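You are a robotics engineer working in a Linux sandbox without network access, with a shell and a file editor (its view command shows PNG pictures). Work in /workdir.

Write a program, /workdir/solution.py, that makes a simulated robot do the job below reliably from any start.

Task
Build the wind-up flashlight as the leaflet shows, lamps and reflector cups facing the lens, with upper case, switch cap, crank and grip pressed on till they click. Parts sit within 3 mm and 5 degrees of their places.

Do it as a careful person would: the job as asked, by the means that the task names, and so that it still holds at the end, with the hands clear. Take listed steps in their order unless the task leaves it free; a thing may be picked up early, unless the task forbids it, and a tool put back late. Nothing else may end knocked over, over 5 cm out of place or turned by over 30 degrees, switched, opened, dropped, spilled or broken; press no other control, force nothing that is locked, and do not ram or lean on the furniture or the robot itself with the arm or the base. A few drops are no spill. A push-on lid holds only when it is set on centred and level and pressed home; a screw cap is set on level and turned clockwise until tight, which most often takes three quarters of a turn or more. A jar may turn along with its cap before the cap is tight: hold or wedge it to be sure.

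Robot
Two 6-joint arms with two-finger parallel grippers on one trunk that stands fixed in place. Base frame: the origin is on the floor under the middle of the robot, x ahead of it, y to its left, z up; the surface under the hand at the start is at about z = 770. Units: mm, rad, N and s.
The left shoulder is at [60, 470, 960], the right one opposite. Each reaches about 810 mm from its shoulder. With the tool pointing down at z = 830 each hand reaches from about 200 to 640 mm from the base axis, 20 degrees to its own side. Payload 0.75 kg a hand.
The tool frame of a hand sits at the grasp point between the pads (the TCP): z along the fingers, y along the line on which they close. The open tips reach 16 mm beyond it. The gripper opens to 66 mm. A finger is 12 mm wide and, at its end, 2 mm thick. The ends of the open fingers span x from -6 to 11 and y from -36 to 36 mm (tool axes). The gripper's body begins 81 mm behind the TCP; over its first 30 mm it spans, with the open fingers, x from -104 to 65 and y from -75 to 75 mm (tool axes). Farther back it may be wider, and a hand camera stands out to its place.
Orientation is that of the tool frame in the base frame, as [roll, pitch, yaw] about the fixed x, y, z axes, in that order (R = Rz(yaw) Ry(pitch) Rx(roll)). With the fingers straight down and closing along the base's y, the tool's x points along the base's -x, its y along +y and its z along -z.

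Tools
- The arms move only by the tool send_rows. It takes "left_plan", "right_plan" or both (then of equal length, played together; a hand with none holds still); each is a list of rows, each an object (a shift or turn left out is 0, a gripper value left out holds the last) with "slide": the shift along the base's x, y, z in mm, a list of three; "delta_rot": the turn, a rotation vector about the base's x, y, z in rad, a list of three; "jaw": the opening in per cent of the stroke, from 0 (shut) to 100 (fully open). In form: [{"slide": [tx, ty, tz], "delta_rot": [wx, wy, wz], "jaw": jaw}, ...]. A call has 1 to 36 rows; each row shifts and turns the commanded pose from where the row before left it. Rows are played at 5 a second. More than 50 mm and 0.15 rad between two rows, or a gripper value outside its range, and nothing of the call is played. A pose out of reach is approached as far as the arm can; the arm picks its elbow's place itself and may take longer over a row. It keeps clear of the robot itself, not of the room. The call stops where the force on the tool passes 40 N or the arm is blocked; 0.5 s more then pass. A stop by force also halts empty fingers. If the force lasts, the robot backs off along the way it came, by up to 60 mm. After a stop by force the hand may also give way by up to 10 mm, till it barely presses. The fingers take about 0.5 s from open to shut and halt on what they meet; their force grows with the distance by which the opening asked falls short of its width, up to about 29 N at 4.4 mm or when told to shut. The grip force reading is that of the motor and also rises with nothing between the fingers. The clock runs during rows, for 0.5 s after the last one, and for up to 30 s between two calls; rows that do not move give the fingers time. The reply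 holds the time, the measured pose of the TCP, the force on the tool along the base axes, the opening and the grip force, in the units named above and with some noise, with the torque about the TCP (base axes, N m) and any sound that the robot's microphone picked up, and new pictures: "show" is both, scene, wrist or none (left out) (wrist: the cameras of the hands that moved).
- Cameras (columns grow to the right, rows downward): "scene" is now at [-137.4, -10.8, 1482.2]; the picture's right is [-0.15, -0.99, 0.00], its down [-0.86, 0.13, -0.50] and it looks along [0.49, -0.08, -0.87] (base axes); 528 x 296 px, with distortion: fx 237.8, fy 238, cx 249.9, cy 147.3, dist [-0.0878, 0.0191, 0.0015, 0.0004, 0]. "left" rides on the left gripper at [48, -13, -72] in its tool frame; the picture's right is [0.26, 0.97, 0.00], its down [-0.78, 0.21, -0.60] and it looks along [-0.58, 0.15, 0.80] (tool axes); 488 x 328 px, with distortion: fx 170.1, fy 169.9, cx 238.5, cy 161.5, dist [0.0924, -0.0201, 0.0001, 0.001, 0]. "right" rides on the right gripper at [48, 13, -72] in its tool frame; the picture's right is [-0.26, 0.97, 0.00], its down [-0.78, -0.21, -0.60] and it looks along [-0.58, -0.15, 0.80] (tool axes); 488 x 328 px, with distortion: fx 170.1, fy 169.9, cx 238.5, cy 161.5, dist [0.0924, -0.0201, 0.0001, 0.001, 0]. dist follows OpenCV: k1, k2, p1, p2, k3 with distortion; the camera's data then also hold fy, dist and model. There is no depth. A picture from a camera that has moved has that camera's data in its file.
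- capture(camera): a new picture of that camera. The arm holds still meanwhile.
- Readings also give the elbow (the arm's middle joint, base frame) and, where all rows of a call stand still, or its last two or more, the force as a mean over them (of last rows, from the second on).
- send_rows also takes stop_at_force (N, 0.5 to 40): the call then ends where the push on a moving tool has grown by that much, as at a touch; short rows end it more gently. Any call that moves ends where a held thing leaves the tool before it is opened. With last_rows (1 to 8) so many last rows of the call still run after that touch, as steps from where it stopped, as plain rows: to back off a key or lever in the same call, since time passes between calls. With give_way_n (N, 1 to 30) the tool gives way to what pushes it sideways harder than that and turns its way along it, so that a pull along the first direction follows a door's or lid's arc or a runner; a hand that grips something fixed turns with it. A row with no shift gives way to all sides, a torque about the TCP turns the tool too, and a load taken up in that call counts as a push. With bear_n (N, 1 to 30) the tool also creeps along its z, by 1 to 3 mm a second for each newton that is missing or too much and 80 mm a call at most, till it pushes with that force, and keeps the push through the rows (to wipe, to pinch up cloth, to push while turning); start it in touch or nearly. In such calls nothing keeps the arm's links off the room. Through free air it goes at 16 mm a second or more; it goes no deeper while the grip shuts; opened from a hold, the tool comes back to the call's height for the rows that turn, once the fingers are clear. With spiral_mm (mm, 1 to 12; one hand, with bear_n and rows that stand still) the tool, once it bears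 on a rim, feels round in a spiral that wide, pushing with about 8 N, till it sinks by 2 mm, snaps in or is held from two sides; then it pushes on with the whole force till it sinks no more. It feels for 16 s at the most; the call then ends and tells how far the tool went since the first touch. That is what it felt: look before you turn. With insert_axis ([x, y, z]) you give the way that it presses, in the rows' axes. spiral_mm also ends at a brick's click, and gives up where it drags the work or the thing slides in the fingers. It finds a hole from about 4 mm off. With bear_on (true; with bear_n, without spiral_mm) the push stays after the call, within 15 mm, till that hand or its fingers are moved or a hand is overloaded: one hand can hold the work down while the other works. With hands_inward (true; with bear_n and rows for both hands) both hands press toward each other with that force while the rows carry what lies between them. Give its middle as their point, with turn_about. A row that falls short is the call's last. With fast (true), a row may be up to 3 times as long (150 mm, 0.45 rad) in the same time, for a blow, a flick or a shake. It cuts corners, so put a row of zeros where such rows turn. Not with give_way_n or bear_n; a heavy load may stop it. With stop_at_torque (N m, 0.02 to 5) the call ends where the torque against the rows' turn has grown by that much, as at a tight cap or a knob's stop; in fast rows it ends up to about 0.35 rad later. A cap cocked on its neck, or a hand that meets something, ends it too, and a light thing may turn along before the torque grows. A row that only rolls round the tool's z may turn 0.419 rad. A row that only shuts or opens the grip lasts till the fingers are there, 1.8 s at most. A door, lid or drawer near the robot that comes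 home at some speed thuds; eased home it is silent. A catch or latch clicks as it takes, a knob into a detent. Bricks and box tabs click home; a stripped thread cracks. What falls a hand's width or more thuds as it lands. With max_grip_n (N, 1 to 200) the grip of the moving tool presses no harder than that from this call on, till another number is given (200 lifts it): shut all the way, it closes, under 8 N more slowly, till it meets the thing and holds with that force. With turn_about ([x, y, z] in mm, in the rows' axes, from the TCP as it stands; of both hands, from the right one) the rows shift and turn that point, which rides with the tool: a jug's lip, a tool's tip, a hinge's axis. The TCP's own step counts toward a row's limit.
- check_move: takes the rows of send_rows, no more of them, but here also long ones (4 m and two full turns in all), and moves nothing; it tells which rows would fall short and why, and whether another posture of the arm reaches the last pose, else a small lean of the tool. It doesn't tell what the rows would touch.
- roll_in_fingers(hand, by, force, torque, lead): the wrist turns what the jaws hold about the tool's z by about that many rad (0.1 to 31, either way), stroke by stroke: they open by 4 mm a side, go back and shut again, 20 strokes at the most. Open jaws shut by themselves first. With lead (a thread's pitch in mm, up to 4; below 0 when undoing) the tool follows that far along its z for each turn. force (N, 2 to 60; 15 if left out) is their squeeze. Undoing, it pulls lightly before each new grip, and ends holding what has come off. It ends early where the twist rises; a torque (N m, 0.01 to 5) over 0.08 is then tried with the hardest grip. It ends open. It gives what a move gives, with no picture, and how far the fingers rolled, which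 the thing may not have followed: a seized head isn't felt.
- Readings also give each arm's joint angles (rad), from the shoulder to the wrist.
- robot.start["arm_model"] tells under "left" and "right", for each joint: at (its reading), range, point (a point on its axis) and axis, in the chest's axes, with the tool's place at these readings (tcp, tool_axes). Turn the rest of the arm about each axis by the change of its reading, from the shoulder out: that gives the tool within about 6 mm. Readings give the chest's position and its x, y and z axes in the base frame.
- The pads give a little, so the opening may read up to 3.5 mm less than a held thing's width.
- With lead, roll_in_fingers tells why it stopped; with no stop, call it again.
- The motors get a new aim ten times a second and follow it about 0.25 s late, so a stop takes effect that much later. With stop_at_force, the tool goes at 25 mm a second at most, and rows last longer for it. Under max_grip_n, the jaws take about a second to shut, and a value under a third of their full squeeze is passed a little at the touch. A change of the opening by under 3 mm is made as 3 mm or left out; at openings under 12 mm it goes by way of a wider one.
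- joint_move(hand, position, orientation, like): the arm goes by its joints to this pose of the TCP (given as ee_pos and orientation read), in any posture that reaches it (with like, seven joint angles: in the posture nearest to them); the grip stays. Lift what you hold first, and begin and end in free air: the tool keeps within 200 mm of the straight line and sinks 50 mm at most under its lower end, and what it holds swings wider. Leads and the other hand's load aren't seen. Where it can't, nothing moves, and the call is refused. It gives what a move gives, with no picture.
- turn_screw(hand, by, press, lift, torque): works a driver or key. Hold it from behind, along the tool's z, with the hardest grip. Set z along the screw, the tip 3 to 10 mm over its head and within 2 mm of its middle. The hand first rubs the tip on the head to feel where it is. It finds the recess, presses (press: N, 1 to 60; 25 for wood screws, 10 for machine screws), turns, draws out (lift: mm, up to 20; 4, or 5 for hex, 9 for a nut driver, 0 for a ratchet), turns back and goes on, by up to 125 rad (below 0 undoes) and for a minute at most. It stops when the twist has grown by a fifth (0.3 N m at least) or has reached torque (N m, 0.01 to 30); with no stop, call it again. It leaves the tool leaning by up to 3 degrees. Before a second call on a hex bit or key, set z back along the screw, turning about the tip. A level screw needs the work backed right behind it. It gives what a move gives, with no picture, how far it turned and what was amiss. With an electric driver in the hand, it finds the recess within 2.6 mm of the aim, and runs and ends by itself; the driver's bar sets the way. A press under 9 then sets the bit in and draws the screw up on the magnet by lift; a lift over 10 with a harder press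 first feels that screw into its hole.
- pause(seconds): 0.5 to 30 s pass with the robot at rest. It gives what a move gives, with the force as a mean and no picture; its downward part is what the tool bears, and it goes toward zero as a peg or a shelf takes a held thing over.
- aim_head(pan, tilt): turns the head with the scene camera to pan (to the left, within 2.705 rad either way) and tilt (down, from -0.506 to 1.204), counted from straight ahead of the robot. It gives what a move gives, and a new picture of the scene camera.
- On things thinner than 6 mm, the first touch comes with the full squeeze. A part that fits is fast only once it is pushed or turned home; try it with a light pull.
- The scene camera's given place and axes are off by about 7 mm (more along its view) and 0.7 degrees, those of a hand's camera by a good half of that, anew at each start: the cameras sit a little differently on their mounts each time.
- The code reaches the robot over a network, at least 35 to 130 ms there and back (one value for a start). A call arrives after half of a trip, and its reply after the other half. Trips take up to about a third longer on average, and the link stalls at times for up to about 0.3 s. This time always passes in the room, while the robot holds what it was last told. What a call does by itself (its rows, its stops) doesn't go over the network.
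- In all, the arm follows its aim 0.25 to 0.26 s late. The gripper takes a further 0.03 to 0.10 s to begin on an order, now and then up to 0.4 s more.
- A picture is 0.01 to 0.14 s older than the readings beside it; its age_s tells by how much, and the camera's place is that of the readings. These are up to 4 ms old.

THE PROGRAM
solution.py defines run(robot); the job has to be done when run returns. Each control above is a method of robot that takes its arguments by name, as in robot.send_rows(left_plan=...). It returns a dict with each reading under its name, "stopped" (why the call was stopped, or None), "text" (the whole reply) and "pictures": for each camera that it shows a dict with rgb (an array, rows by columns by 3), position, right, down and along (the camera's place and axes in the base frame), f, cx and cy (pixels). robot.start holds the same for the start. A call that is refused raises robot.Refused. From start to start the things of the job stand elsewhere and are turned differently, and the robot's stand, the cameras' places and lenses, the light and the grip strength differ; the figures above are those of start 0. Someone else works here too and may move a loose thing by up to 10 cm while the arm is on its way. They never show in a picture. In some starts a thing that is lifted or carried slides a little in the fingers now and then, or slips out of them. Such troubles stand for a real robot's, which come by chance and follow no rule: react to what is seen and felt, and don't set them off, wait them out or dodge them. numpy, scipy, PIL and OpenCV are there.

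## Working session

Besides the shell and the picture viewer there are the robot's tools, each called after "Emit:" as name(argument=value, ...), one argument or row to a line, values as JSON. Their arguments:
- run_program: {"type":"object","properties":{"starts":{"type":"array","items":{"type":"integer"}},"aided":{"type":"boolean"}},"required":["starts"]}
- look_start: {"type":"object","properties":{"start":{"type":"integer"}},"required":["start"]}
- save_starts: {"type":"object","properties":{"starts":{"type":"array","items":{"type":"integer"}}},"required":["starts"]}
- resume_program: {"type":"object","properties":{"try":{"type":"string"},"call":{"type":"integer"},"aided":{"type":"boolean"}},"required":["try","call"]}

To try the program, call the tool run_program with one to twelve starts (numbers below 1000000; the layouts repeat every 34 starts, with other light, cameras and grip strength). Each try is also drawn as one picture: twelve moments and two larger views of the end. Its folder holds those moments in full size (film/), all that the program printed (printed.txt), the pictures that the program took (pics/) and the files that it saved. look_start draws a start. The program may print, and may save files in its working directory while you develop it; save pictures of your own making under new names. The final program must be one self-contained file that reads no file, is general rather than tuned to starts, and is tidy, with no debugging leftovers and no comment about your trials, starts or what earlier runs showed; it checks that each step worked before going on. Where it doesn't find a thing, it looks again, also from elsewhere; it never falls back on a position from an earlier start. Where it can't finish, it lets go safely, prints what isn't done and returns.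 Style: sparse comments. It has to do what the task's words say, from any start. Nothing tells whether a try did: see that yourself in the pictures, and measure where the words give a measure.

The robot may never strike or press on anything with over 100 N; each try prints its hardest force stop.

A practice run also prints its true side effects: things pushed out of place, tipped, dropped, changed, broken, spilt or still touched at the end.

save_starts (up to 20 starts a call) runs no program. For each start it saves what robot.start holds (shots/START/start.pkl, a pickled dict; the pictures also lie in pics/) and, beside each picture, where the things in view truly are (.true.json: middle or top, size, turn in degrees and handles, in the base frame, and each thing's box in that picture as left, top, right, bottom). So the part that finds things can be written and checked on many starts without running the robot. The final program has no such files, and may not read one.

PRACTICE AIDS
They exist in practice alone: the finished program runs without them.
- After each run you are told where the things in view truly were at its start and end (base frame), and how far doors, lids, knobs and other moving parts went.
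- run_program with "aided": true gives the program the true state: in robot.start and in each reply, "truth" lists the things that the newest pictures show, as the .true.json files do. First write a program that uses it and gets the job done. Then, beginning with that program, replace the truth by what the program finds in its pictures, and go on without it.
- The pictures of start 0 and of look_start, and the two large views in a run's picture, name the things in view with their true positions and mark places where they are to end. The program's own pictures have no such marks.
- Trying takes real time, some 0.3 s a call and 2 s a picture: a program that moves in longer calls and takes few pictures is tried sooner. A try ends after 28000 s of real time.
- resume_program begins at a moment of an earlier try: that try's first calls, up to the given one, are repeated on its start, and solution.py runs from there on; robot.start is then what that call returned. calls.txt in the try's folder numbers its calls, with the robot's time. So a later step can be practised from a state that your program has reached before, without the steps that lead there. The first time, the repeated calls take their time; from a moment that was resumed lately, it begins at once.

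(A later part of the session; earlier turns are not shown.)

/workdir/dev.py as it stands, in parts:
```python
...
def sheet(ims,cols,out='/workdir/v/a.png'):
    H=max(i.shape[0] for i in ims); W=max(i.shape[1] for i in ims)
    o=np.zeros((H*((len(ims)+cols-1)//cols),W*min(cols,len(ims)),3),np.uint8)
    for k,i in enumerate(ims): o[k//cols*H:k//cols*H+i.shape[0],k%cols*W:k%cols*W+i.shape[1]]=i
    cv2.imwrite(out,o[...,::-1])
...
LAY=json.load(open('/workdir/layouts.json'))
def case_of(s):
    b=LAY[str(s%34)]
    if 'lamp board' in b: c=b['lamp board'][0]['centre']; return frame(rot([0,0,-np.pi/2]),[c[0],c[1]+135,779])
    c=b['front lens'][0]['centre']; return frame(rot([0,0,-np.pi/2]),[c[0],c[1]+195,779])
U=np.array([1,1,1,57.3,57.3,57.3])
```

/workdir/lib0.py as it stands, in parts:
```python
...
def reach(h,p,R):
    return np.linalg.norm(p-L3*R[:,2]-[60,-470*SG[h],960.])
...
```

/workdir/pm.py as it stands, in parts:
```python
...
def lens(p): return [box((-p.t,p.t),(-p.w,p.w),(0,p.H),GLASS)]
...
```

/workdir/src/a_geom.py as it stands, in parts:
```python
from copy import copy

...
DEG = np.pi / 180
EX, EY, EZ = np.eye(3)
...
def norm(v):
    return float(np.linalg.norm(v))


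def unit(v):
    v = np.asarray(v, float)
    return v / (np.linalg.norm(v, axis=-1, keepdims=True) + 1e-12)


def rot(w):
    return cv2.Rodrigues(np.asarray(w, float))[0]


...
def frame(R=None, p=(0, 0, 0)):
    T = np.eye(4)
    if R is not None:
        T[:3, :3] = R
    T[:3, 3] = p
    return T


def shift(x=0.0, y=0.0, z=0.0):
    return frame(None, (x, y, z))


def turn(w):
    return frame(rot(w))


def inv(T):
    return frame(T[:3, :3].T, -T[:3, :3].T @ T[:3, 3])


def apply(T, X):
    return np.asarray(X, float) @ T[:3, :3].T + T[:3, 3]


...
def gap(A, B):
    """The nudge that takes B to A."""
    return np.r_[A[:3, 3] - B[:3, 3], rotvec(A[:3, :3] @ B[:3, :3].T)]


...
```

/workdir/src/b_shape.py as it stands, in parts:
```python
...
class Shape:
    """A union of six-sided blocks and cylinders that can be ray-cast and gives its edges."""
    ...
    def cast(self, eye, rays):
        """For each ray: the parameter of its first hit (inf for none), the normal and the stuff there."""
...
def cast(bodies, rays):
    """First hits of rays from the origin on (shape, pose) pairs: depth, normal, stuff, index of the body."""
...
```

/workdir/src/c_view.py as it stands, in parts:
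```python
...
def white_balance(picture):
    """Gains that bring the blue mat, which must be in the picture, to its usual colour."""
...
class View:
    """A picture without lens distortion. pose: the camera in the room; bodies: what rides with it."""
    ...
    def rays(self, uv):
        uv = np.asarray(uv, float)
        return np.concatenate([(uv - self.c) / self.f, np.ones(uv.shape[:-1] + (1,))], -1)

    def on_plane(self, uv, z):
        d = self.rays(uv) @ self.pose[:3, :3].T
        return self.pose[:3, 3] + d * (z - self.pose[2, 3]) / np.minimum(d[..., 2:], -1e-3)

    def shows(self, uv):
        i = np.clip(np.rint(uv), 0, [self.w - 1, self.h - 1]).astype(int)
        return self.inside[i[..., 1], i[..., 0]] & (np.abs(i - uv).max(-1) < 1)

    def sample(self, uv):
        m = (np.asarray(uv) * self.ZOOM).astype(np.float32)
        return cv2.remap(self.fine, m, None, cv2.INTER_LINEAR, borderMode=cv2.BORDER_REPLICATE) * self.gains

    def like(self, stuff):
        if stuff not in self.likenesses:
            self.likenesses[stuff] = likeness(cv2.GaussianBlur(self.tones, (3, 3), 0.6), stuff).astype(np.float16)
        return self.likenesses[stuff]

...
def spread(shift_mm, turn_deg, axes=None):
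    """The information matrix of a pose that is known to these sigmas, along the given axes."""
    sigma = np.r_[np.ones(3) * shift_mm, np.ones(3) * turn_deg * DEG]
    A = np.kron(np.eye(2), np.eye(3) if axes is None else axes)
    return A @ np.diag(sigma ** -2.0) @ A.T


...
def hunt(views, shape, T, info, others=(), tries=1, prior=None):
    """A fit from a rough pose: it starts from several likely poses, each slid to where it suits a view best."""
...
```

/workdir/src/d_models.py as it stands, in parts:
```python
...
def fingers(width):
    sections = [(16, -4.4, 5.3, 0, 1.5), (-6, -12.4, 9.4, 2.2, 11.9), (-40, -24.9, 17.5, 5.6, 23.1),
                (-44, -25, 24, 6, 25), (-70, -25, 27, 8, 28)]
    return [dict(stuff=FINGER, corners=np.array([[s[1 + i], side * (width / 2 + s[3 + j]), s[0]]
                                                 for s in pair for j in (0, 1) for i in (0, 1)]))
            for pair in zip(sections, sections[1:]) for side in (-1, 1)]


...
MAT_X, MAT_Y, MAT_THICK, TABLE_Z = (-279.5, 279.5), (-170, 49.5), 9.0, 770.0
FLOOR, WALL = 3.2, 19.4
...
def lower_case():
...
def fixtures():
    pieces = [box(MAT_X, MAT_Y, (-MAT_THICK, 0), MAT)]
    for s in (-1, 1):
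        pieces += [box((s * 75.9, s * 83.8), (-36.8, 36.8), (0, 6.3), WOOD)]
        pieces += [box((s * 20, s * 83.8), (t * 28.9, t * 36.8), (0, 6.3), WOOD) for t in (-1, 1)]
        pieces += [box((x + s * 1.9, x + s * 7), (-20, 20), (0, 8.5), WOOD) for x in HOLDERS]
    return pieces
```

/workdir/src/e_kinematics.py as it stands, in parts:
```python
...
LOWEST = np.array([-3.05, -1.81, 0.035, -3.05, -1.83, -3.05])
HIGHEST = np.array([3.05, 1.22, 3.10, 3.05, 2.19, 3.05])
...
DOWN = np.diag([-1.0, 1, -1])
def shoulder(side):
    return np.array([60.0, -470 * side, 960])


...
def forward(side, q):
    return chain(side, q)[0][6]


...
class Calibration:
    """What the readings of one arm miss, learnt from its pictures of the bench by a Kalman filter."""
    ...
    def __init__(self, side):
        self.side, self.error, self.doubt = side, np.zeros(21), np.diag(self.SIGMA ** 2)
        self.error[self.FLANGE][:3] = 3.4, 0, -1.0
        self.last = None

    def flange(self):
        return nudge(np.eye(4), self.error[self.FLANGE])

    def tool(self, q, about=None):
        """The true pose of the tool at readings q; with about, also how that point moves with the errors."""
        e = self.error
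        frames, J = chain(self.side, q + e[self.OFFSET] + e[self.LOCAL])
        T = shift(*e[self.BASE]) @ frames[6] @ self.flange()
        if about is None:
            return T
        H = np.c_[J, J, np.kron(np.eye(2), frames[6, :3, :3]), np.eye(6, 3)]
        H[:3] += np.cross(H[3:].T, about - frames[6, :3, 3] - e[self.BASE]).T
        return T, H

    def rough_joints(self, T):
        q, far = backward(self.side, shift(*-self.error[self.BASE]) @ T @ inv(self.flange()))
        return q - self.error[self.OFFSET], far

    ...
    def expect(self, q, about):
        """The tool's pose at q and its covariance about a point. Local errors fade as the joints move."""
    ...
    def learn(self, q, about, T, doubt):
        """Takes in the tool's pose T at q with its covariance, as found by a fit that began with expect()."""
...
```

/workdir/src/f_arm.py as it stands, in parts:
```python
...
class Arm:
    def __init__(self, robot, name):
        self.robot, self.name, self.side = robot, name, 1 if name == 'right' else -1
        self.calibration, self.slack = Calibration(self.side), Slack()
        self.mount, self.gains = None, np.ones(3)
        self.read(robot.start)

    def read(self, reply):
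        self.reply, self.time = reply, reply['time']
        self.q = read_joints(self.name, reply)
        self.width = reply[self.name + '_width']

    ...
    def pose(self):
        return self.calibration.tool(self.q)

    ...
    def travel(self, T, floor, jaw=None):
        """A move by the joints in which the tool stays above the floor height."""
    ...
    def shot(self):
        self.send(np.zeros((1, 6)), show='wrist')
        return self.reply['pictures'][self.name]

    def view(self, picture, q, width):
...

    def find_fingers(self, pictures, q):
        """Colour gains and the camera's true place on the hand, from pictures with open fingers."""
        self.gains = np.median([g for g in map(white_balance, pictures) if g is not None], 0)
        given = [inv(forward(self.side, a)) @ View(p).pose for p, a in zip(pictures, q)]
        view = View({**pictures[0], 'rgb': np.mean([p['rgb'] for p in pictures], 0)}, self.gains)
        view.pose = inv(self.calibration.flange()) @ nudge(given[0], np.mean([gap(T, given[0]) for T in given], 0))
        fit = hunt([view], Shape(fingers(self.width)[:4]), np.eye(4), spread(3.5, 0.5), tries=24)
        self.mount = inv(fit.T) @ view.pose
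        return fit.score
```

```bash
cd /workdir; cp -r src src_old; python - <<'E'
s=open('src/d_models.py').read()
s+='''

BENCH = Shape(fixtures() + lower_case(), 3.0)
TABLE_TOP = Shape([box((-900, 900), (-300, 600), (-40, -MAT_THICK), TABLE)], 1000)
I4 = np.eye(4)


# ---------------------------------------------------------------- the parts

def hold(at, width, cost=0.0, across=EY, pitch=(-60, 60)):
    """A family of grasps round a point: the fingers close along across and come in at any pitch about it."""
    poses = []
    for a in np.arange(pitch[0], pitch[1] + 1, 7.5) * DEG:
        z = rot(unit(across) * a) @ -EZ
        for y in unit(across), -unit(across):
            R = np.c_[np.cross(y, z), y, z]
            poses.append((frame(R, at - R @ (PAD - [0, 0, 3])), width, cost))
    return poses


class Kind:
    """A sort of part, with its origin under its middle as built and x toward the lens.

    entry: how far above its seat it begins to engage; ups: what points up when it rests on a flat top."""

    def __init__(self, colour, pieces, holds, entry, ups, spins=False, flips=(), clicks=False):
        self.colour, self.entry, self.spins, self.clicks = colour, entry, spins, clicks
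        self.shape, self.ups = Shape(pieces, 1.5), unit(ups)
        low, high = self.shape.points.min(0), self.shape.points.max(0)
        self.middle, self.size = (low + high) / 2, high - low
        self.radius = np.linalg.norm(self.shape.points - self.middle, axis=1).max()
        flips = [I4] + [shift(*self.middle) @ turn(axis * np.pi) @ shift(*-self.middle) for axis in flips]
        self.turns = np.array([F @ turn(EZ * a) for F in flips for a in np.arange(0, 360, 10 if spins else 360) * DEG])
        self.grasps, self.widths, self.costs = map(np.array, zip(*sum(holds, [])))


def gear(colour, radius, hub, height):
    pieces = [rod(radius, (0, 3.3), colour, bore=1.6), rod(hub, (3.3, height), colour, bore=1.6 * (colour != RED))]
    holds = [hold((0, 0, z), 2 * hub, cost) for z, cost in ((min(height - 4.5, 13), 0), (height - 2, 0.7))]
    holds.append(hold((0, 0, 1.6), 2 * radius, 3, pitch=(-180, 175)))
    return Kind(colour, pieces, holds, 7.5, [EZ, -EZ, (3.3 - height, 0, hub - radius)], spins=True)


def plate(colour, half, pieces, flips):
    holds = [hold((0, 0, z), 48, cost, pitch=(-90, 90)) for z, cost in ((25, 0.6), (28, 1.0))]
    if half < 3:
        holds += [hold((0, y, z), 2 * half, cost + abs(y) / 30, EX) for y in (-14, 0, 14) for z, cost in ((24, 0), (28, 0.5))]
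    pieces = [box((-half, half), (-24, 24), (0, 31), colour)] + pieces
    return Kind(colour, pieces, holds, 14.4, [EZ, EX, -EX, EY, -EY, -EZ], flips=flips)


def peg(colour, pieces, width, heights, entry, **more):
    holds = [hold((0, 0, z), width, cost, pitch=pitch) for z, cost, pitch in heights]
    return Kind(colour, pieces, holds, entry, [EZ, EX, -EZ], spins=True, **more)


PAD = np.array([0.45, 0, 16])
LAMPS, SIDEWAYS = (-15, 0, 15), np.c_[EY, EZ, EX]
ABOVE, BELOW, ANY = (-90, 90), (90, 270), (-180, 175)
DYNAMO = Kind(STEEL, [rod(12, (0, 13), STEEL), rod(4.3, (13, 24), BRASS)],
              [hold((0, 0, 10), 24, 0, pitch=ANY), hold((0, 0, 12), 24, 0.6), hold((0, 0, 18.5), 8.6, 0.5), hold((0, 0, 21), 8.6, 1)],
              5.1, [EZ, EX], spins=True)
CELL = peg(GREEN, [rod(7.5, (0, 21), GREEN)], 15, [(15, 0, ABOVE), (17.5, 0.4, ABOVE), (20, 1.2, ABOVE)], 5.1, flips=[EY])
BOARD = plate(GREEN, 1.5, [box((1.5, 1.7), (y - 3.3, y + 3.3), (12.2, 18.8), YELLOW) for y in LAMPS], [EX])
LENS = plate(GLASS, 1.5, [], [EX, EY, EZ])
REFLECTOR = plate(STEEL, 6, [rod(r, (s * 6, s * 6.05), HOLE, (y, 15.5), axes=SIDEWAYS)
                             for y in LAMPS for s, r in ((-1, 2.9), (1, 7))], [EX])
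UPPER_CASE = Kind(BLACK, [box((-75, 75), (-28, 28), (16.2, 19.2), BLACK), box((-75, -72), (-28, 28), (0, 18.2), BLACK),
                          rod(6.25, (19.2, 19.25), HOLE, (18, 0)), rod(2, (19.2, 25.5), STEEL, (52, 0))]
                  + [box((-75, 75), (s * 28, s * 25), (0, 18.2), BLACK) for s in (-1, 1)],
                  [hold((x, 0, 11), 56, (x / 35) ** 2) for x in (-40, -20, 0, 20, 40)], 16, [EZ, -EZ], clicks=True)
CAP = peg(CYAN, [rod(7, (0, 8.5), CYAN, bore=2.3), rod(6.9, (8.5, 9), CYAN)], 14,
          [(5.5, 0, ABOVE), (7.5, 0.4, ABOVE), (3.5, 0, BELOW), (1.5, 0.4, BELOW)], 6, clicks=True)
GRIP = peg(BLACK, [rod(7.3, (0, 15.7), BLACK, bore=2.3), rod(5.8, (15.7, 18), BLACK)], 14.6,
           [(9.5, 0, ANY), (12, 0.3, ABOVE)], 8.6, clicks=True)
CRANK = Kind(GREY, [rod(8.8, (0, 14.4), GREY, bore=4.9), rod(8.8, (12.4, 14.4), GREY),
                    box((-57.6, -6), (-4.3, 4.3), (7.8, 13.4), GREY), rod(2, (13.4, 22), STEEL, (-52.5, 0))],
             [hold((0, 0, 9), 17.6, abs(a) / 60, rot(EZ * a * DEG) @ EY, ANY) for a in (-35, -18, 0, 18, 35)]
             + [hold((-52.5, 0, 20), 4, 2, EX, ABOVE), hold((0, 0, 1.5), 17.6, 2, EX, BELOW), hold((-22, 0, 10.6), 5.6, 1, EZ, (0, 0))][:2],
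             12.4, [(0.16, 0, 1), (0.078, 1, 0), (0.078, -1, 0), (-0.127, 0, -1)], clicks=True)
STEPS = [('dynamo', DYNAMO, (-52, 0, FLOOR)), ('first cell', CELL, (34.1, 15.2, FLOOR)), ('second cell', CELL, (34.1, -15.2, FLOOR)),
         ('small gear', gear(WHITE, 15.8, 5.8, 18), (-32, 0, 17.1)), ('middle gear', gear(YELLOW, 17.8, 5.8, 14), (-8, 0, 21.8)),
         ('drive gear', gear(RED, 19.6, 4.5, 25.5), (18.1, 0, 26.3)), ('lamp board', BOARD, (50.3, 0, FLOOR)),
         ('reflector', REFLECTOR, (60.8, 0, FLOOR)), ('lens', LENS, (71.25, 0, FLOOR)), ('upper case', UPPER_CASE, (0, 0, WALL)),
         ('crank', CRANK, (18.1, 0, 39.5)), ('switch cap', CAP, (52, 0, 39)), ('grip', GRIP, (-34.4, 0, 53.2))]
'''
open('src/d_models.py','w').write(s)

s=open('src/e_kinematics.py').read()
s=s.replace("        self.last = None\n","        self.last, self.room = None, I4\n")
s=s.replace('"""The true pose of the tool at readings q; with about','"""The true pose of the tool over the bench at readings q; with about')
s=s.replace("T = shift(*e[self.BASE]) @ frames[6] @ self.flange()","T = self.room @ shift(*e[self.BASE]) @ frames[6] @ self.flange()")
s=s.replace("""H[3:].T, about - frames[6, :3, 3] - e[self.BASE]).T
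        return T, H""","""H[3:].T, apply(inv(self.room), about) - frames[6, :3, 3] - e[self.BASE]).T
        return T, np.kron(np.eye(2), self.room[:3, :3]) @ H""")
s=s.replace("shift(*-self.error[self.BASE]) @ T @","shift(*-self.error[self.BASE]) @ inv(self.room) @ T @")
open('src/e_kinematics.py','w').write(s)
E
cat > src/g_plan.py <<'E'


# ---------------------------------------------------------------- room to move

def ground(X):
    on_mat = (X[..., 0] > MAT_X[0]) & (X[..., 0] < MAT_X[1]) & (X[..., 1] > MAT_Y[0]) & (X[..., 1] < MAT_Y[1])
    return np.where(on_mat, 0.0, -MAT_THICK)


def skin(pieces, step):
    """Points all over the faces of blocks."""
    points = []
    for a, b, c, d in np.array([p['corners'] for p in pieces])[:, BLOCK_FACES].reshape(-1, 4, 3):
        u, v = (np.linspace(0, 1, int(max(norm(e), norm(f)) / step) + 2) for e, f in ((b - a, c - d), (d - a, c - b)))
        u, v = (w.reshape(-1, 1) for w in np.meshgrid(u, v))
        points.append((a + u * (b - a)) * (1 - v) + (d + u * (c - d)) * v)
    return np.unique(np.vstack(points).round(1), axis=0)


TIPS = np.vstack([skin(fingers(0)[1:2], 3.0), skin(fingers(0)[3:8:2], 12.0)])
BODY = skin([box((-30, 40), (-62, 62), (-70, -112), VOID), box((20, 65), (-30, 30), (-70, -112), VOID),
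             box((-104, 0), (-24, 24), (-108, -152), VOID), box((-35, 35), (-35, 35), (-112, -230), VOID)], 25.0)


def finger_points(width):
    one = TIPS + [0, width / 2, 0]
    return np.vstack([one, one * [1, -1, 1]])


class Terrain:
    """The height of whatever stands on the bench, as seen from above, widened by several margins."""
    CORNER, SIZE, MARGINS = np.array([-560, -360]), (1120, 660), np.array([0, 1, 2, 3, 5, 8, 13, 20])

    def __init__(self, bodies, clutter=None):
        y = np.arange(self.SIZE[1]) + self.CORNER[1]
        leaflet = np.maximum((y - 80) / 0.7, 0) - MAT_THICK
        height = np.tile(leaflet[:, None], self.SIZE[0]).astype(np.float32)
        if clutter is not None:
            height = np.maximum(height, clutter)
        ring = np.exp(2j * np.pi * np.arange(24) / 24)
        hulls = []
        for shape, T in bodies:
            for p in shape.pieces:
                X = p.get('corners')
                if X is None:
                    X = np.vstack([np.c_[ring.real, ring.imag, 0 * ring.real] * p['radius'] + EZ * s * p['half'] for s in (-1, 1)])
                    X = X @ p['axes'].T + p['centre']
                hulls.append(apply(T, X))
        for X in hulls:
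            low = np.floor(X[:, :2].min(0)).astype(int)
            i, j = np.maximum(low - self.CORNER, 0)
            patch = height[j:j + int(np.ptp(X[:, 1])) + 3, i:i + int(np.ptp(X[:, 0])) + 3]
            hull = cv2.convexHull(np.rint((X[:, :2] - self.CORNER - (i, j)) * 16).astype(np.int32))
            if patch.size:
                covered = cv2.fillConvexPoly(np.zeros(patch.shape, np.uint8), hull, 1, shift=4) > 0
                patch[covered] = np.maximum(patch[covered], X[:, 2].max())
        self.heights = np.stack([cv2.dilate(height, cv2.getStructuringElement(cv2.MORPH_ELLIPSE if r < 10 else cv2.MORPH_RECT, (2 * r + 1,) * 2))
                                 for r in self.MARGINS], -1)

    def at(self, X):
        i = np.clip(np.rint(X[..., :2] - self.CORNER), 0, np.subtract(self.SIZE, 1)).astype(int)
        return self.heights[i[..., 1], i[..., 0]]

    def clearance(self, poses, points):
        """For each pose, the least distance of the points from the terrain; below 0 inside it."""
        X = points @ poses[:, :3, :3].transpose(0, 2, 1) + poses[:, None, :3, 3]
        above = (X[..., 2:].astype(np.float32) - self.at(X)).min(1)
        return np.minimum(above, self.MARGINS).max(1)

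    def crowding(self, poses, width, wanted=3.5):
        """A cost for how near the fingers and the gripper come to anything."""
        tips, body = self.clearance(poses, finger_points(width)), self.clearance(poses, BODY)
        cost = (np.maximum(wanted - tips, 0) / (0.45 * wanted)) ** 2 + (np.maximum(18 - body, 0) / 8) ** 2
        return np.where((tips > 0.2 * wanted) & (body > 6), cost, np.inf)


def strain(arm, poses):
    """A cost for tool poses: lean, stretch and nearness to the joints' limits; infinite out of reach."""
    q, far = arm.calibration.rough_joints(poses)
    lean = np.arccos(np.clip(-poses[..., 2, 2], -1, 1))
    spare = np.minimum(q - LOWEST, HIGHEST - q).min(-1)
    cost = (lean / 0.65) ** 2 + (np.maximum(far - 570, 0) / 16) ** 2 + 0.4 * q[..., 3] ** 2 + 0.03 * q[..., 5] ** 2
    cost += (np.maximum(0.6 - q[..., 4], 0) / 0.25) ** 2 + (np.maximum(0.25 - spare, 0) / 0.15) ** 2
    return np.where((far < 598) & (spare > 0.07) & (q[..., 4] > 0.22) & (lean < 1.2), cost, np.inf)


def tool_turns(leans):
    """Tool orientations with every heading, leaning all ways by the given degrees."""
    around = np.arange(24) * np.pi / 12
    tilts = [np.eye(3)] + [rot(lean * DEG * np.array([np.cos(a), np.sin(a), 0])) for lean in leans for a in around[::2]]
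    return np.array([frame(tilt @ rot(EZ * a) @ DOWN) for tilt in tilts for a in around])


LOOKOUTS = tool_turns((12, 24, 36, 48))


def cheapest(poses, cost, extra, batch=60):
    """The pose of least cost, where the dear extra cost is reckoned only as far as needed."""
    order = np.argsort(cost)
    best, total = None, np.inf
    for k in range(0, len(order), batch):
        some = order[k:k + batch]
        if cost[some[0]] >= total:
            break
        sums = cost[some] + extra(poses[some])
        if sums.min() < total:
            best, total = poses[some[sums.argmin()]], sums.min()
    return best, total


def lookout(arm, terrain, target, distance, wish, spare=20.0):
    """A tool pose from which the open hand's camera sees the target from about the wished direction."""
    poses, costs = [], []
    for aside in -16, -4, 8:
        ray = arm.mount[:3, :3] @ rot(EX * aside * DEG) @ EZ
        ray = unit(ray * [1, 0, 1] - arm.mount[1, 3] / distance * EY)
        for far in 1, 1.2:
            T = LOOKOUTS.copy()
            T[:, :3, 3] = target - T[:, :3, :3] @ (arm.mount[:3, 3] + distance * far * ray)
            off = np.arccos(np.clip(-T[:, :3, :3] @ ray @ unit(wish), -1, 1))
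            way = np.abs(arm.calibration.rough_joints(T)[0] - arm.q).max(1)
            poses.append(T)
            costs.append(0.5 * strain(arm, T) + (off / 0.3) ** 2 + 0.2 * way + 4 * (far - 1))
    points = np.vstack([finger_points(66)[::9], BODY]) - [0, 0, 0]
    lower = shift(z=15 - spare)
    return cheapest(np.vstack(poses), np.concatenate(costs), lambda T: np.where(terrain.clearance(lower @ T, points) > 14, 0, np.inf))
E
python - <<'E'
s=open('/workdir/src/f_arm.py').read()
s=s.replace("self.mount, self.gains = None, np.ones(3)\n        self.read(robot.start)","self.read(robot.start)\n        self.gains = np.ones(3)\n        self.mount = inv(forward(self.side, self.q) @ self.calibration.flange()) @ View(robot.start['pictures'][name]).pose")
open('/workdir/src/f_arm.py','w').write(s)
E
OMP_NUM_THREADS=1 python -c "
from dev import *
print(TIPS.shape,BODY.shape,TIPS[:,1].min(),LOOKOUTS.shape)
t=time.time(); T=Terrain([(BENCH,I4)]); print(time.time()-t)
for n,k,s in STEPS: print(n,len(k.grasps),len(k.turns),k.size,k.radius)
st=pickle.load(open('shots/0/start.pkl','rb')); print(st['pictures'].keys())
"
```

```text
(403, 3) (228, 3) 0.0 (1176, 4, 4)
0.046645402908325195
dynamo 198 36 [23.95 24.   24.  ] 16.97056274847714
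first cell 150 72 [14.96 14.98 21.  ] 12.914623108016054
second cell 150 72 [14.96 14.98 21.  ] 12.914623108016054
small gear 164 36 [31.56 31.6  18.  ] 18.183509012289132
middle gear 164 36 [35.57 35.6  14.  ] 19.126944345608376
drive gear 164 36 [39.17 39.2  25.5 ] 23.382097852844602
lamp board 304 2 [ 3.2 48.  31. ] 28.582730800257696
reflector 100 2 [12.1 48.  31. ] 29.04845090534089
lens 304 4 [ 3. 48. 31.] 28.579931770387418
upper case 170 1 [150.   56.   25.5] 80.94936731960568
crank 580 1 [66.37 17.53 22.  ] 34.96736717479453
switch cap 200 36 [13.96 13.98  9.  ] 8.338823492502343
grip 146 36 [14.52 14.6  18.  ] 11.58835622510803
dict_keys(['scene', 'right', 'left'])
```

```bash
cd /workdir; sed -i 's/for aside in -16, -4, 8:/for aside in 16, 4, -8:/; s/, BODY\]) - \[0, 0, 0\]/, BODY])/' src/g_plan.py
cat > src/i_job.py <<'E'


# ---------------------------------------------------------------- the job

ORIGIN = np.zeros(3)


class Trouble(Exception):
    """A step that did not work."""


class Part:
    def __init__(self, name, kind, seat):
        self.name, self.kind, self.seat = name, kind, shift(*seat)
        self.pose, self.info, self.built = None, None, False

    @property
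    def centre(self):
        return apply(self.pose, self.kind.middle)


class Workshop:
    """The robot at its bench: it keeps track of the arms, the cameras and the parts."""

    def __init__(self, robot):
        self.robot = robot
        self.arms = [Arm(robot, name) for name in ('left', 'right')]
        self.parts = [Part(*step) for step in STEPS]
        self.clutter, self.active = None, None

    def bodies(self, but=None):
        return [(p.kind.shape, p.pose) for p in self.parts if p.pose is not None and p is not but]

    def scenery(self, but=None):
        return [(BENCH, I4), (TABLE_TOP, I4)] + self.bodies(but)

    def terrain(self, but=None):
        return Terrain([(BENCH, I4)] + self.bodies(but), self.clutter)

    def park(self, arm):
        T = arm.calibration.room @ frame(DOWN, (300, -430 * arm.side, 1000))
        arm.travel(T, T[2, 3] - 100, jaw=66)

    def use(self, arm):
        if self.active not in (None, arm):
            self.park(self.active)
        self.active = arm

    def find_bench(self):
        for arm in self.arms:
            self.park(arm)
        for pan, tilt in (0, 1.0), (0, 0.85), (0.25, 0.95), (-0.25, 0.95):
            bench = bench_in(self.robot.aim_head(pan=pan, tilt=tilt)['pictures']['scene'])
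            if bench is not None:
                for arm in self.arms:
                    arm.calibration.room = inv(bench)
                return
        raise Trouble('the lower case was not found')

    def place_view(self, arm, shot, tries=2, learn=True, held=()):
        """The view of a shot, placed by the bench that it shows; that also calibrates the arm."""
        T, doubt = arm.calibration.expect(shot[1], ORIGIN)
        view = arm.view(*shot)
        view.bodies += [(shape, inv(arm.mount) @ H) for shape, H in held]
        fit = hunt([view], BENCH, I4, np.linalg.inv(doubt), self.scenery()[1:], tries)
        view.score = fit.score
        if fit.score > 0.15:
            view.pose = inv(fit.T) @ view.pose
            if learn:
                arm.calibration.learn(shot[1], ORIGIN, inv(fit.T) @ T, np.linalg.inv(fit.info))
        return view

    def look(self, arm, held=()):
        return self.place_view(arm, arm.shot(), held=held)

    def survey_shots(self, arm, places):
        self.use(arm)
        terrain, shots = self.terrain(), []
        for x, y, wish in places:
            T = lookout(arm, terrain, np.array([x * arm.side, y, 0]), 205, np.array(wish) * [arm.side, 1, 1], 60)[0]
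            if T is not None:
                arm.travel(T, 90, jaw=66)
                shots.append(arm.shot())
        return shots

    def calibrate(self, arm):
        """Surveys the arm's side of the bench and learns the arm's errors from it."""
        shots = self.survey_shots(arm, [(30, -30, (0, -0.5, 1)), (20, 0, (0.7, 0, 1)), (60, 0, (-0.4, -0.5, 1)), (60, -130, (0.3, 0.3, 1)),
                                        (200, -130, (0, -0.3, 1)), (310, -110, (-0.3, 0, 1)), (290, 20, (0, -0.4, 1)),
                                        (170, 20, (0.4, -0.3, 1))])
        arm.find_fingers(shots)
        blank, results = arm.calibration, []
        for first in range(3):
            arm.calibration = deepcopy(blank)
            order = shots[first:3] + shots[:first] + shots[3:]
            score = np.mean([self.place_view(arm, shot, (32, 12, 8, 4)[min(k, 3)]).score for k, shot in enumerate(order)][:4])
            results.append((score, arm.calibration))
            if score > 0.36:
                break
        score, arm.calibration = max(results, key=lambda r: r[0])
        if score < 0.2:
            raise Trouble(f'the {arm.name} arm could not be calibrated')
        return [self.place_view(arm, shot, learn=False) for shot in shots]

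    def close_views(self, arm, centre, count=3):
        """Views of a place from several sides."""
        self.use(arm)
        terrain, views = self.terrain(), []
        home = apply(arm.calibration.room, shoulder(arm.side)) - centre
        for a in (0, 100, -100, 180)[:count]:
            wish = rot(EZ * a * DEG) @ unit(home * [1, 1, 0]) * 0.75 + EZ
            T = lookout(arm, terrain, centre, 140, wish, 25)[0]
            if T is not None:
                arm.travel(T, 70, jaw=66)
                views.append(self.look(arm))
        return views
E
cat > src/h_search.py <<'E'


# ---------------------------------------------------------------- finding things

def bench_in(picture):
    """The bench's pose in the base frame from a picture of the head camera, or None."""
    gains = white_balance(picture)
    if gains is None:
        return None
    view, top = View(picture, gains), TABLE_Z + MAT_THICK
    blue = cv2.morphologyEx((view.like(MAT) > 0.4).astype(np.uint8), cv2.MORPH_OPEN, np.ones((3, 3)))
    count, labels, stats, _ = cv2.connectedComponentsWithStats(blue)
    if count < 2:
        return None
    large = 1 + np.flatnonzero(stats[1:, 4] > 0.15 * stats[1:, 4].max())
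    hull = cv2.convexHull(np.argwhere(np.isin(labels, large))[:, ::-1])
    orange = (view.like(ORANGE) > 0.4) * cv2.fillConvexPoly(np.zeros_like(blue), hull, 1)
    count, _, stats, centres = cv2.connectedComponentsWithStats(orange)
    middle, size, heading = cv2.minAreaRect(view.on_plane(hull[:, 0], top)[:, :2].astype(np.float32))
    if count < 2 or not 400 < max(size) < 700:
        return None
    case = view.on_plane(centres[1 + stats[1:, 4].argmax()], top + 10)[:2]
    heading = (heading + 90 * (size[1] > size[0])) * DEG
    if (case - middle) @ [-np.sin(heading), np.cos(heading)] < 0:
        heading += np.pi
    rough = frame(rot(EZ * heading), (*case, top))
    T = hunt([view], BENCH, rough, spread([12, 12, 6], [0.7, 0.7, 3]), [(TABLE_TOP, rough)], 8).T
    return frame(rot(EZ * np.arctan2(T[1, 0], T[0, 0])), (*T[:2, 3], top))
E
python - <<'E'
s=open('/workdir/src/f_arm.py').read()
s=s.replace("return self.reply['pictures'][self.name]\n","return self.reply['pictures'][self.name], self.q, self.width\n")
s=s.replace('''    def find_fingers(self, pictures, q):
        """Colour gains and the camera's true place on the hand, from pictures with open fingers."""
''','''    def find_fingers(self, shots):
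        """Colour gains and the camera's true place on the hand, from shots with open fingers."""
        pictures, q, _ = zip(*shots)
''')
open('/workdir/src/f_arm.py','w').write(s)
s=open('/workdir/src/a_geom.py').read()
s=s.replace("from copy import copy","from copy import copy, deepcopy")
open('/workdir/src/a_geom.py','w').write(s)
s=open('/workdir/dev.py').read()
s+='''
def truth_of(robot):
    tr={t['name']:t for t in robot.start.get('truth',[])}
    return min(LAY,key=lambda k:sum(min([norm(np.array(t['centre'])-u['centre']) for u in LAY[k].get(n,[])]+[99]) for n,t in tr.items()))
TNAME=dict(zip([s[0] for s in STEPS],['dynamo','storage cell','storage cell','small gear','middle gear','drive gear','lamp board','triple reflector','front lens','upper case','winding crank','switch cap','crank grip']))
def true_part(L,name):
    l=LAY[str(int(L)%34)].get(TNAME[name],[]); k=int(name=='second cell')
    if len(l)<=k: return None,None
    return apply(inv(case_of(int(L))),l[k]['centre']),l[k]
def record(ws,LOG):
    f=ws.place_view
    def g(arm,shot,*a,**k):
        v=f(arm,shot,*a,**k); v.rec=dict(arm=arm.name,shot=shot,pose=v.pose,mount=arm.mount,gains=arm.gains,score=v.score,tag=getattr(ws,'tag','')); LOG.append(v.rec); return v
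    ws.place_view=g
def load_view(e):
    v=View(e['shot'][0],e['gains']); v.pose=e['pose']; v.bodies=[(Shape(fingers(e['shot'][2]),50),inv(e['mount']))]; v.score=e['score']; return v
'''
s=s.replace("    b=LAY[str(s%34)]\n","    b=LAY[str(s%34)]\n    if s%34==7: return frame(rot([0,0,-np.pi/2]),[570,20,779])\n")
open('/workdir/dev.py','w').write(s)
E
cat > solution.py <<'E'
import sys; sys.path.insert(0,'/workdir')
from dev import *
def run(robot):
    L=truth_of(robot); ws=Workshop(robot); LOG=[]; record(ws,LOG); ws.find_bench(); OUT=dict(L=L,survey=[],close={})
    print(L,'bench',gap(inv(ws.arms[0].calibration.room),case_of(int(L)))*U)
    for a in ws.arms:
        t=time.process_time(); V=ws.calibrate(a); OUT['survey']+=[v.rec for v in V]; print(a.name,np.array([v.score for v in V]),'cpu %.0f'%(time.process_time()-t),a.time)
    todo=[(p,)+true_part(L,p.name) for p in ws.parts]
    for p,c,t in todo:
        if p.name in('upper case','lamp board','lens') and c is not None: p.pose=frame(rot(EZ*(t['yaw']+90)*DEG),[*c[:2],0])
    for p,c,t in sorted([x for x in todo if x[1] is not None],key=lambda x:-x[1][0]):
        a=ws.arms[int(c[0]>-20)]; V=ws.close_views(a,c); OUT['close'][p.name]=[v.rec for v in V]
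    pickle.dump(OUT,open('log.pkl','wb')); print('t',a.time,time.process_time())
E
```

```text
(no output)
```

Emit:
run_program(
  starts=[9,24,21,14,32],
  aided=true,
)

```text
start 9: the program ran to its end; ended at 373 s after 124 calls; force stops 0; side effects: none; picture: runs/018_start9/film.png
truly, at the start (base frame, mm): dynamo middle [394.0, 331.0, 791.0], turned -176.0 degrees; storage cell middle [418.0, 224.0, 789.0], turned 126.0 degrees; storage cell middle [421.0, 436.0, 780.0], turned -12.0 degrees; small gear middle [443.0, 290.0, 788.0], turned -165.0 degrees; middle gear middle [529.0, 356.0, 783.0], turned -71.0 degrees; drive gear middle [527.0, 276.0, 790.0], turned 101.0 degrees; lamp board middle [470.0, -15.0, 794.0], turned -90.0 degrees; triple reflector middle [414.0, -121.0, 794.0], turned 106.0 degrees; front lens middle [470.0, -75.0, 794.0], turned -90.0 degrees; upper case middle [360.0, 120.0, 792.0], turned -90.0 degrees; switch cap middle [419.0, -181.0, 774.0], turned 63.0 degrees; winding crank middle [333.0, -169.0, 782.0], turned -160.0 degrees; crank grip middle [531.0, 94.0, 777.0], turned -174.0 degrees; dead battery middle [348.0, 530.0, 798.0], turned 147.0 degrees; new white battery middle [312.0, 530.0, 798.0], turned 147.0 degrees; dead battery middle [348.0, 575.0, 798.0], turned 147.0 degrees
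truly, at the end (base frame, mm): dynamo middle [394.0, 331.0, 791.0], turned -176.0 degrees; storage cell middle [418.0, 224.0, 789.0], turned 126.0 degrees; storage cell middle [421.0, 436.0, 780.0], turned -12.0 degrees; small gear middle [443.0, 290.0, 788.0], turned -165.0 degrees; middle gear middle [529.0, 356.0, 783.0], turned -71.0 degrees; drive gear middle [527.0, 276.0, 790.0], turned 101.0 degrees; triple reflector middle [414.0, -121.0, 794.0], turned 106.0 degrees; front lens middle [470.0, -75.0, 794.0], turned -90.0 degrees; upper case middle [360.0, 120.0, 792.0], turned -90.0 degrees; switch cap middle [419.0, -181.0, 774.0], turned 63.0 degrees; winding crank middle [333.0, -169.0, 782.0], turned -160.0 degrees; dead battery middle [348.0, 530.0, 798.0], turned 147.0 degrees; new white battery middle [312.0, 530.0, 798.0], turned 147.0 degrees; battery stand middle [330.0, 575.0, 781.0], turned -90.0 degrees; new white battery middle [312.0, 575.0, 798.0], turned 147.0 degrees; new white battery middle [312.0, 620.0, 798.0], turned 147.0 degrees
9 bench [11.23 -6.11  0.    0.    0.    0.6 ]
left [0.38 0.36 0.4  0.41 0.39 0.35 0.26 0.49] cpu 4 46.6
right [0.5  0.44 0.43 0.48 0.5  0.21 0.44 0.36] cpu 4 96.1
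t 373.1 14.174426008

start 24: the program ran to its end; ended at 347 s after 120 calls; force stops 0; side effects: none; picture: runs/018_start24/film.png
truly, at the start (base frame, mm): dynamo middle [351.0, 245.0, 791.0], turned -98.0 degrees; storage cell middle [300.0, 314.0, 780.0], turned 79.0 degrees; storage cell middle [434.0, 296.0, 789.0], turned -91.0 degrees; small gear middle [411.0, 353.0, 779.0], turned -74.0 degrees; middle gear middle [374.0, 140.0, 786.0], turned -68.0 degrees; drive gear middle [288.0, 221.0, 792.0], turned 167.0 degrees; lamp board middle [420.0, -115.0, 794.0], turned -90.0 degrees; triple reflector middle [366.0, 18.0, 794.0], turned -19.0 degrees; front lens middle [420.0, -175.0, 794.0], turned -90.0 degrees; upper case middle [310.0, 20.0, 792.0], turned -90.0 degrees; switch cap middle [329.0, -160.0, 783.0], turned -118.0 degrees; winding crank middle [400.0, -280.0, 778.0], turned -8.0 degrees; crank grip middle [407.0, -219.0, 786.0], turned -160.0 degrees; assembly board middle [360.0, 20.0, 779.0], turned -90.0 degrees; lower case middle [420.0, 20.0, 796.0], turned -90.0 degrees; flat battery box middle [558.0, -185.0, 791.0], turned -81.0 degrees
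truly, at the end (base frame, mm): dynamo middle [351.0, 245.0, 791.0], turned -98.0 degrees; storage cell middle [300.0, 314.0, 780.0], turned 79.0 degrees; storage cell middle [434.0, 296.0, 789.0], turned -91.0 degrees; small gear middle [411.0, 353.0, 779.0], turned -74.0 degrees; middle gear middle [374.0, 140.0, 786.0], turned -68.0 degrees; drive gear middle [288.0, 221.0, 792.0], turned 167.0 degrees; lamp board middle [420.0, -115.0, 794.0], turned -90.0 degrees; triple reflector middle [366.0, 18.0, 794.0], turned -19.0 degrees; front lens middle [420.0, -175.0, 794.0], turned -90.0 degrees; upper case middle [310.0, 20.0, 792.0], turned -90.0 degrees; switch cap middle [329.0, -160.0, 783.0], turned -118.0 degrees; winding crank middle [400.0, -280.0, 778.0], turned -8.0 degrees; crank grip middle [407.0, -219.0, 786.0], turned -160.0 degrees; dead battery middle [298.0, 430.0, 798.0], turned 147.0 degrees; dead battery middle [298.0, 475.0, 798.0], turned 147.0 degrees; new white battery middle [262.0, 430.0, 798.0], turned 147.0 degrees
24 bench [12.7  -5.16  0.    0.    0.    0.01]
left [0.46 0.43 0.49 0.46 0.42 0.43 0.46 0.52] cpu 4 46.8
right [0.53 0.43 0.52 0.51 0.44 0.34 0.45 0.42] cpu 4 93.0
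t 347.4 13.874442757

start 21: the program ran to its end; ended at 350 s after 120 calls; force stops 0; side effects: none; picture: runs/018_start21/film.png
truly, at the start (base frame, mm): dynamo middle [480.0, -255.0, 786.0], turned 82.0 degrees; storage cell middle [328.0, 213.0, 780.0], turned 82.0 degrees; storage cell middle [377.0, 177.0, 789.0], turned -36.0 degrees; small gear middle [451.0, 106.0, 788.0], turned 35.0 degrees; middle gear middle [265.0, 83.0, 786.0], turned -6.0 degrees; drive gear middle [322.0, 91.0, 792.0], turned -177.0 degrees; lamp board middle [420.0, -215.0, 794.0], turned -90.0 degrees; triple reflector middle [368.0, -243.0, 794.0], turned -110.0 degrees; front lens middle [420.0, -275.0, 794.0], turned -90.0 degrees; upper case middle [307.0, -60.0, 792.0], turned -119.0 degrees; switch cap middle [432.0, -374.0, 774.0], turned 153.0 degrees; winding crank middle [326.0, -342.0, 786.0], turned -46.0 degrees; crank grip middle [442.0, -340.0, 786.0], turned 162.0 degrees; lower case middle [420.0, -80.0, 796.0], turned -90.0 degrees; assembly board middle [360.0, -80.0, 779.0], turned -90.0 degrees; test battery box middle [542.0, -430.0, 791.0], turned -95.0 degrees
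truly, at the end (base frame, mm): dynamo middle [480.0, -255.0, 786.0], turned 82.0 degrees; storage cell middle [328.0, 213.0, 780.0], turned 82.0 degrees; storage cell middle [377.0, 177.0, 789.0], turned -36.0 degrees; small gear middle [451.0, 106.0, 788.0], turned 35.0 degrees; middle gear middle [265.0, 83.0, 786.0], turned -6.0 degrees; drive gear middle [322.0, 91.0, 792.0], turned -177.0 degrees; lamp board middle [420.0, -215.0, 794.0], turned -90.0 degrees; triple reflector middle [368.0, -243.0, 794.0], turned -110.0 degrees; front lens middle [420.0, -275.0, 794.0], turned -90.0 degrees; upper case middle [307.0, -60.0, 792.0], turned -119.0 degrees; switch cap middle [432.0, -374.0, 774.0], turned 153.0 degrees; winding crank middle [326.0, -342.0, 786.0], turned -46.0 degrees; crank grip middle [442.0, -338.0, 786.0], turned 76.0 degrees; dead battery middle [298.0, 330.0, 798.0], turned 147.0 degrees; new white battery middle [262.0, 330.0, 798.0], turned 147.0 degrees; battery stand middle [280.0, 375.0, 781.0], turned -90.0 degrees
truly, parts that move: test key slides from 0 (shut) to 2 (open) mm: -0 at the start, -0 to -0 on the way, -0 at the end
21 bench [ -1.28 -11.09   0.     0.     0.     0.45]
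left [0.47 0.49 0.52 0.45 0.44 0.42 0.59 0.62] cpu 4 49.2
right [0.37 0.41 0.53 0.43 0.43 0.23 0.35 0.37] cpu 4 93.5
t 350.1 14.374424979

start 14: the program ran to its end; ended at 368 s after 119 calls; force stops 0; side effects: none; picture: runs/018_start14/film.png
truly, at the start (base frame, mm): dynamo middle [585.0, -55.0, 782.0], turned -109.0 degrees; storage cell middle [590.0, 160.0, 777.0], turned -92.0 degrees; storage cell middle [487.0, 283.0, 780.0], turned -150.0 degrees; small gear middle [488.0, 219.0, 788.0], turned 2.0 degrees; middle gear middle [383.0, 236.0, 786.0], turned -135.0 degrees; drive gear middle [344.0, 111.0, 790.0], turned 82.0 degrees; lamp board middle [520.0, -165.0, 794.0], turned -90.0 degrees; triple reflector middle [590.0, -117.0, 776.0], turned 8.0 degrees; front lens middle [520.0, -225.0, 794.0], turned -90.0 degrees; upper case middle [410.0, -30.0, 792.0], turned -90.0 degrees; switch cap middle [461.0, -87.0, 783.0], turned 125.0 degrees; winding crank middle [425.0, -176.0, 786.0], turned -105.0 degrees; crank grip middle [509.0, -320.0, 777.0], turned -119.0 degrees; assembly board middle [460.0, -30.0, 779.0], turned -90.0 degrees; lower case middle [520.0, -30.0, 796.0], turned -90.0 degrees; new white battery middle [362.0, 380.0, 798.0], turned 147.0 degrees
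truly, at the end (base frame, mm): dynamo middle [585.0, -55.0, 782.0], turned -109.0 degrees; storage cell middle [590.0, 160.0, 777.0], turned -92.0 degrees; storage cell middle [487.0, 283.0, 780.0], turned -150.0 degrees; small gear middle [488.0, 219.0, 788.0], turned 2.0 degrees; middle gear middle [383.0, 236.0, 786.0], turned -135.0 degrees; drive gear middle [344.0, 111.0, 790.0], turned 82.0 degrees; triple reflector middle [590.0, -117.0, 776.0], turned 8.0 degrees; upper case middle [410.0, -30.0, 792.0], turned -90.0 degrees; switch cap middle [461.0, -87.0, 783.0], turned 125.0 degrees; winding crank middle [425.0, -176.0, 786.0], turned -105.0 degrees; crank grip middle [509.0, -320.0, 777.0], turned -119.0 degrees; dead battery middle [398.0, 380.0, 798.0], turned 147.0 degrees; battery stand middle [380.0, 425.0, 781.0], turned -90.0 degrees; flashlight leaflet middle [722.0, 57.0, 903.0], turned -88.0 degrees; lower case middle [520.0, -30.0, 796.0], turned -90.0 degrees; assembly board middle [460.0, -30.0, 779.0], turned -90.0 degrees
truly, parts that move: test key slides from 0 (shut) to 2 (open) mm: -0 at the start, -0 to -0 on the way, -0 at the end
14 bench [-3.25  2.19  0.    0.    0.    0.07]
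left [0.45 0.52 0.49 0.54 0.51 0.36 0.49 0.49] cpu 4 48.0
right [0.53 0.41 0.49 0.44 0.47 0.28 0.44 0.37] cpu 4 97.6
t 367.5 14.316333406

start 32: the program ran to its end; ended at 354 s after 121 calls; force stops 0; side effects: none; picture: runs/018_start32/film.png
truly, at the start (base frame, mm): dynamo middle [406.0, 202.0, 791.0], turned -67.0 degrees; storage cell middle [353.0, 129.0, 789.0], turned 84.0 degrees; storage cell middle [557.0, 223.0, 789.0], turned -65.0 degrees; small gear middle [494.0, 151.0, 788.0], turned 164.0 degrees; middle gear middle [580.0, -109.0, 782.0], turned 90.0 degrees; drive gear middle [421.0, 91.0, 792.0], turned 93.0 degrees; lamp board middle [520.0, -165.0, 794.0], turned -90.0 degrees; triple reflector middle [585.0, -148.0, 791.0], turned -89.0 degrees; front lens middle [520.0, -225.0, 794.0], turned -90.0 degrees; upper case middle [404.0, -64.0, 792.0], turned 93.0 degrees; switch cap middle [413.0, -336.0, 774.0], turned -16.0 degrees; winding crank middle [575.0, -284.0, 782.0], turned -81.0 degrees; crank grip middle [469.0, -329.0, 777.0], turned -112.0 degrees; assembly board middle [460.0, -30.0, 779.0], turned -90.0 degrees; lower case middle [520.0, -30.0, 796.0], turned -90.0 degrees; new white battery middle [362.0, 380.0, 798.0], turned 147.0 degrees
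truly, at the end (base frame, mm): dynamo middle [406.0, 202.0, 791.0], turned -67.0 degrees; storage cell middle [353.0, 129.0, 789.0], turned 84.0 degrees; storage cell middle [557.0, 223.0, 789.0], turned -65.0 degrees; small gear middle [494.0, 151.0, 788.0], turned 164.0 degrees; middle gear middle [580.0, -109.0, 782.0], turned 90.0 degrees; drive gear middle [421.0, 91.0, 792.0], turned 93.0 degrees; lamp board middle [520.0, -165.0, 794.0], turned -90.0 degrees; triple reflector middle [586.0, -149.0, 791.0], turned -92.0 degrees; front lens middle [520.0, -225.0, 794.0], turned -90.0 degrees; upper case middle [404.0, -64.0, 792.0], turned 93.0 degrees; winding crank middle [576.0, -351.0, 777.0], turned -95.0 degrees; new white battery middle [362.0, 380.0, 798.0], turned 147.0 degrees; flashlight leaflet middle [715.0, 70.0, 903.0], turned -90.0 degrees; battery stand middle [380.0, 425.0, 781.0], turned -90.0 degrees; new white battery middle [362.0, 425.0, 798.0], turned 147.0 degrees; dead battery middle [398.0, 470.0, 798.0], turned 147.0 degrees
truly, parts that move: test key slides from 0 (shut) to 2 (open) mm: -0 at the start, -0 to -0 on the way, -0 at the end
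32 bench [-14.58  -4.67   0.     0.     0.    -0.1 ]
left [0.45 0.45 0.45 0.55 0.48 0.46 0.47 0.48] cpu 4 47.3
right [0.43 0.44 0.45 0.37 0.38 0.21 0.31 0.34] cpu 4 93.7
t 353.6 14.178327505
```

```bash
cd /workdir
cat > t18.py <<'E'
from dev import *
ims=[]
for s in sys.argv[1].split(','):
    D=pickle.load(open(f'runs/018_start{s}/log.pkl','rb')); V=[load_view(e) for e in D['survey']]
    x,y=np.meshgrid(np.arange(-480,480,1.2),np.arange(160,-260,-1.2)); X=np.stack([x,y,0*x],-1); X[...,2]=ground(X)
    best=np.full(x.shape,1e9); im=np.zeros(x.shape+(3,))
    for v in V:
        uv=v.see(X); d=np.linalg.norm(X-v.pose[:3,3],axis=-1); ok=v.shows(uv)&(apply(inv(v.pose),X)[...,2]>20)
        g=np.stack(np.meshgrid(np.arange(0,v.w,4),np.arange(0,v.h,4)),-1); m=(cast(v.bodies,v.rays(g.reshape(-1,2)))[2]==FINGER).reshape(g.shape[:2])
        m=cv2.resize(cv2.dilate(m.astype(np.uint8),np.ones((5,5))),(v.w,v.h)); i=np.clip(uv,0,[v.w-1,v.h-1]).astype(int); ok&=m[i[...,1],i[...,0]]==0
        k=ok&(d<best); best[k]=d[k]; im[k]=v.sample(uv)[k]
    ims.append((255*(np.clip(im,0,255)/255)**.7).astype(np.uint8))
sheet(ims,2)
E
OMP_NUM_THREADS=1 python t18.py 9,14,32,21
```

```text
(no output)
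```

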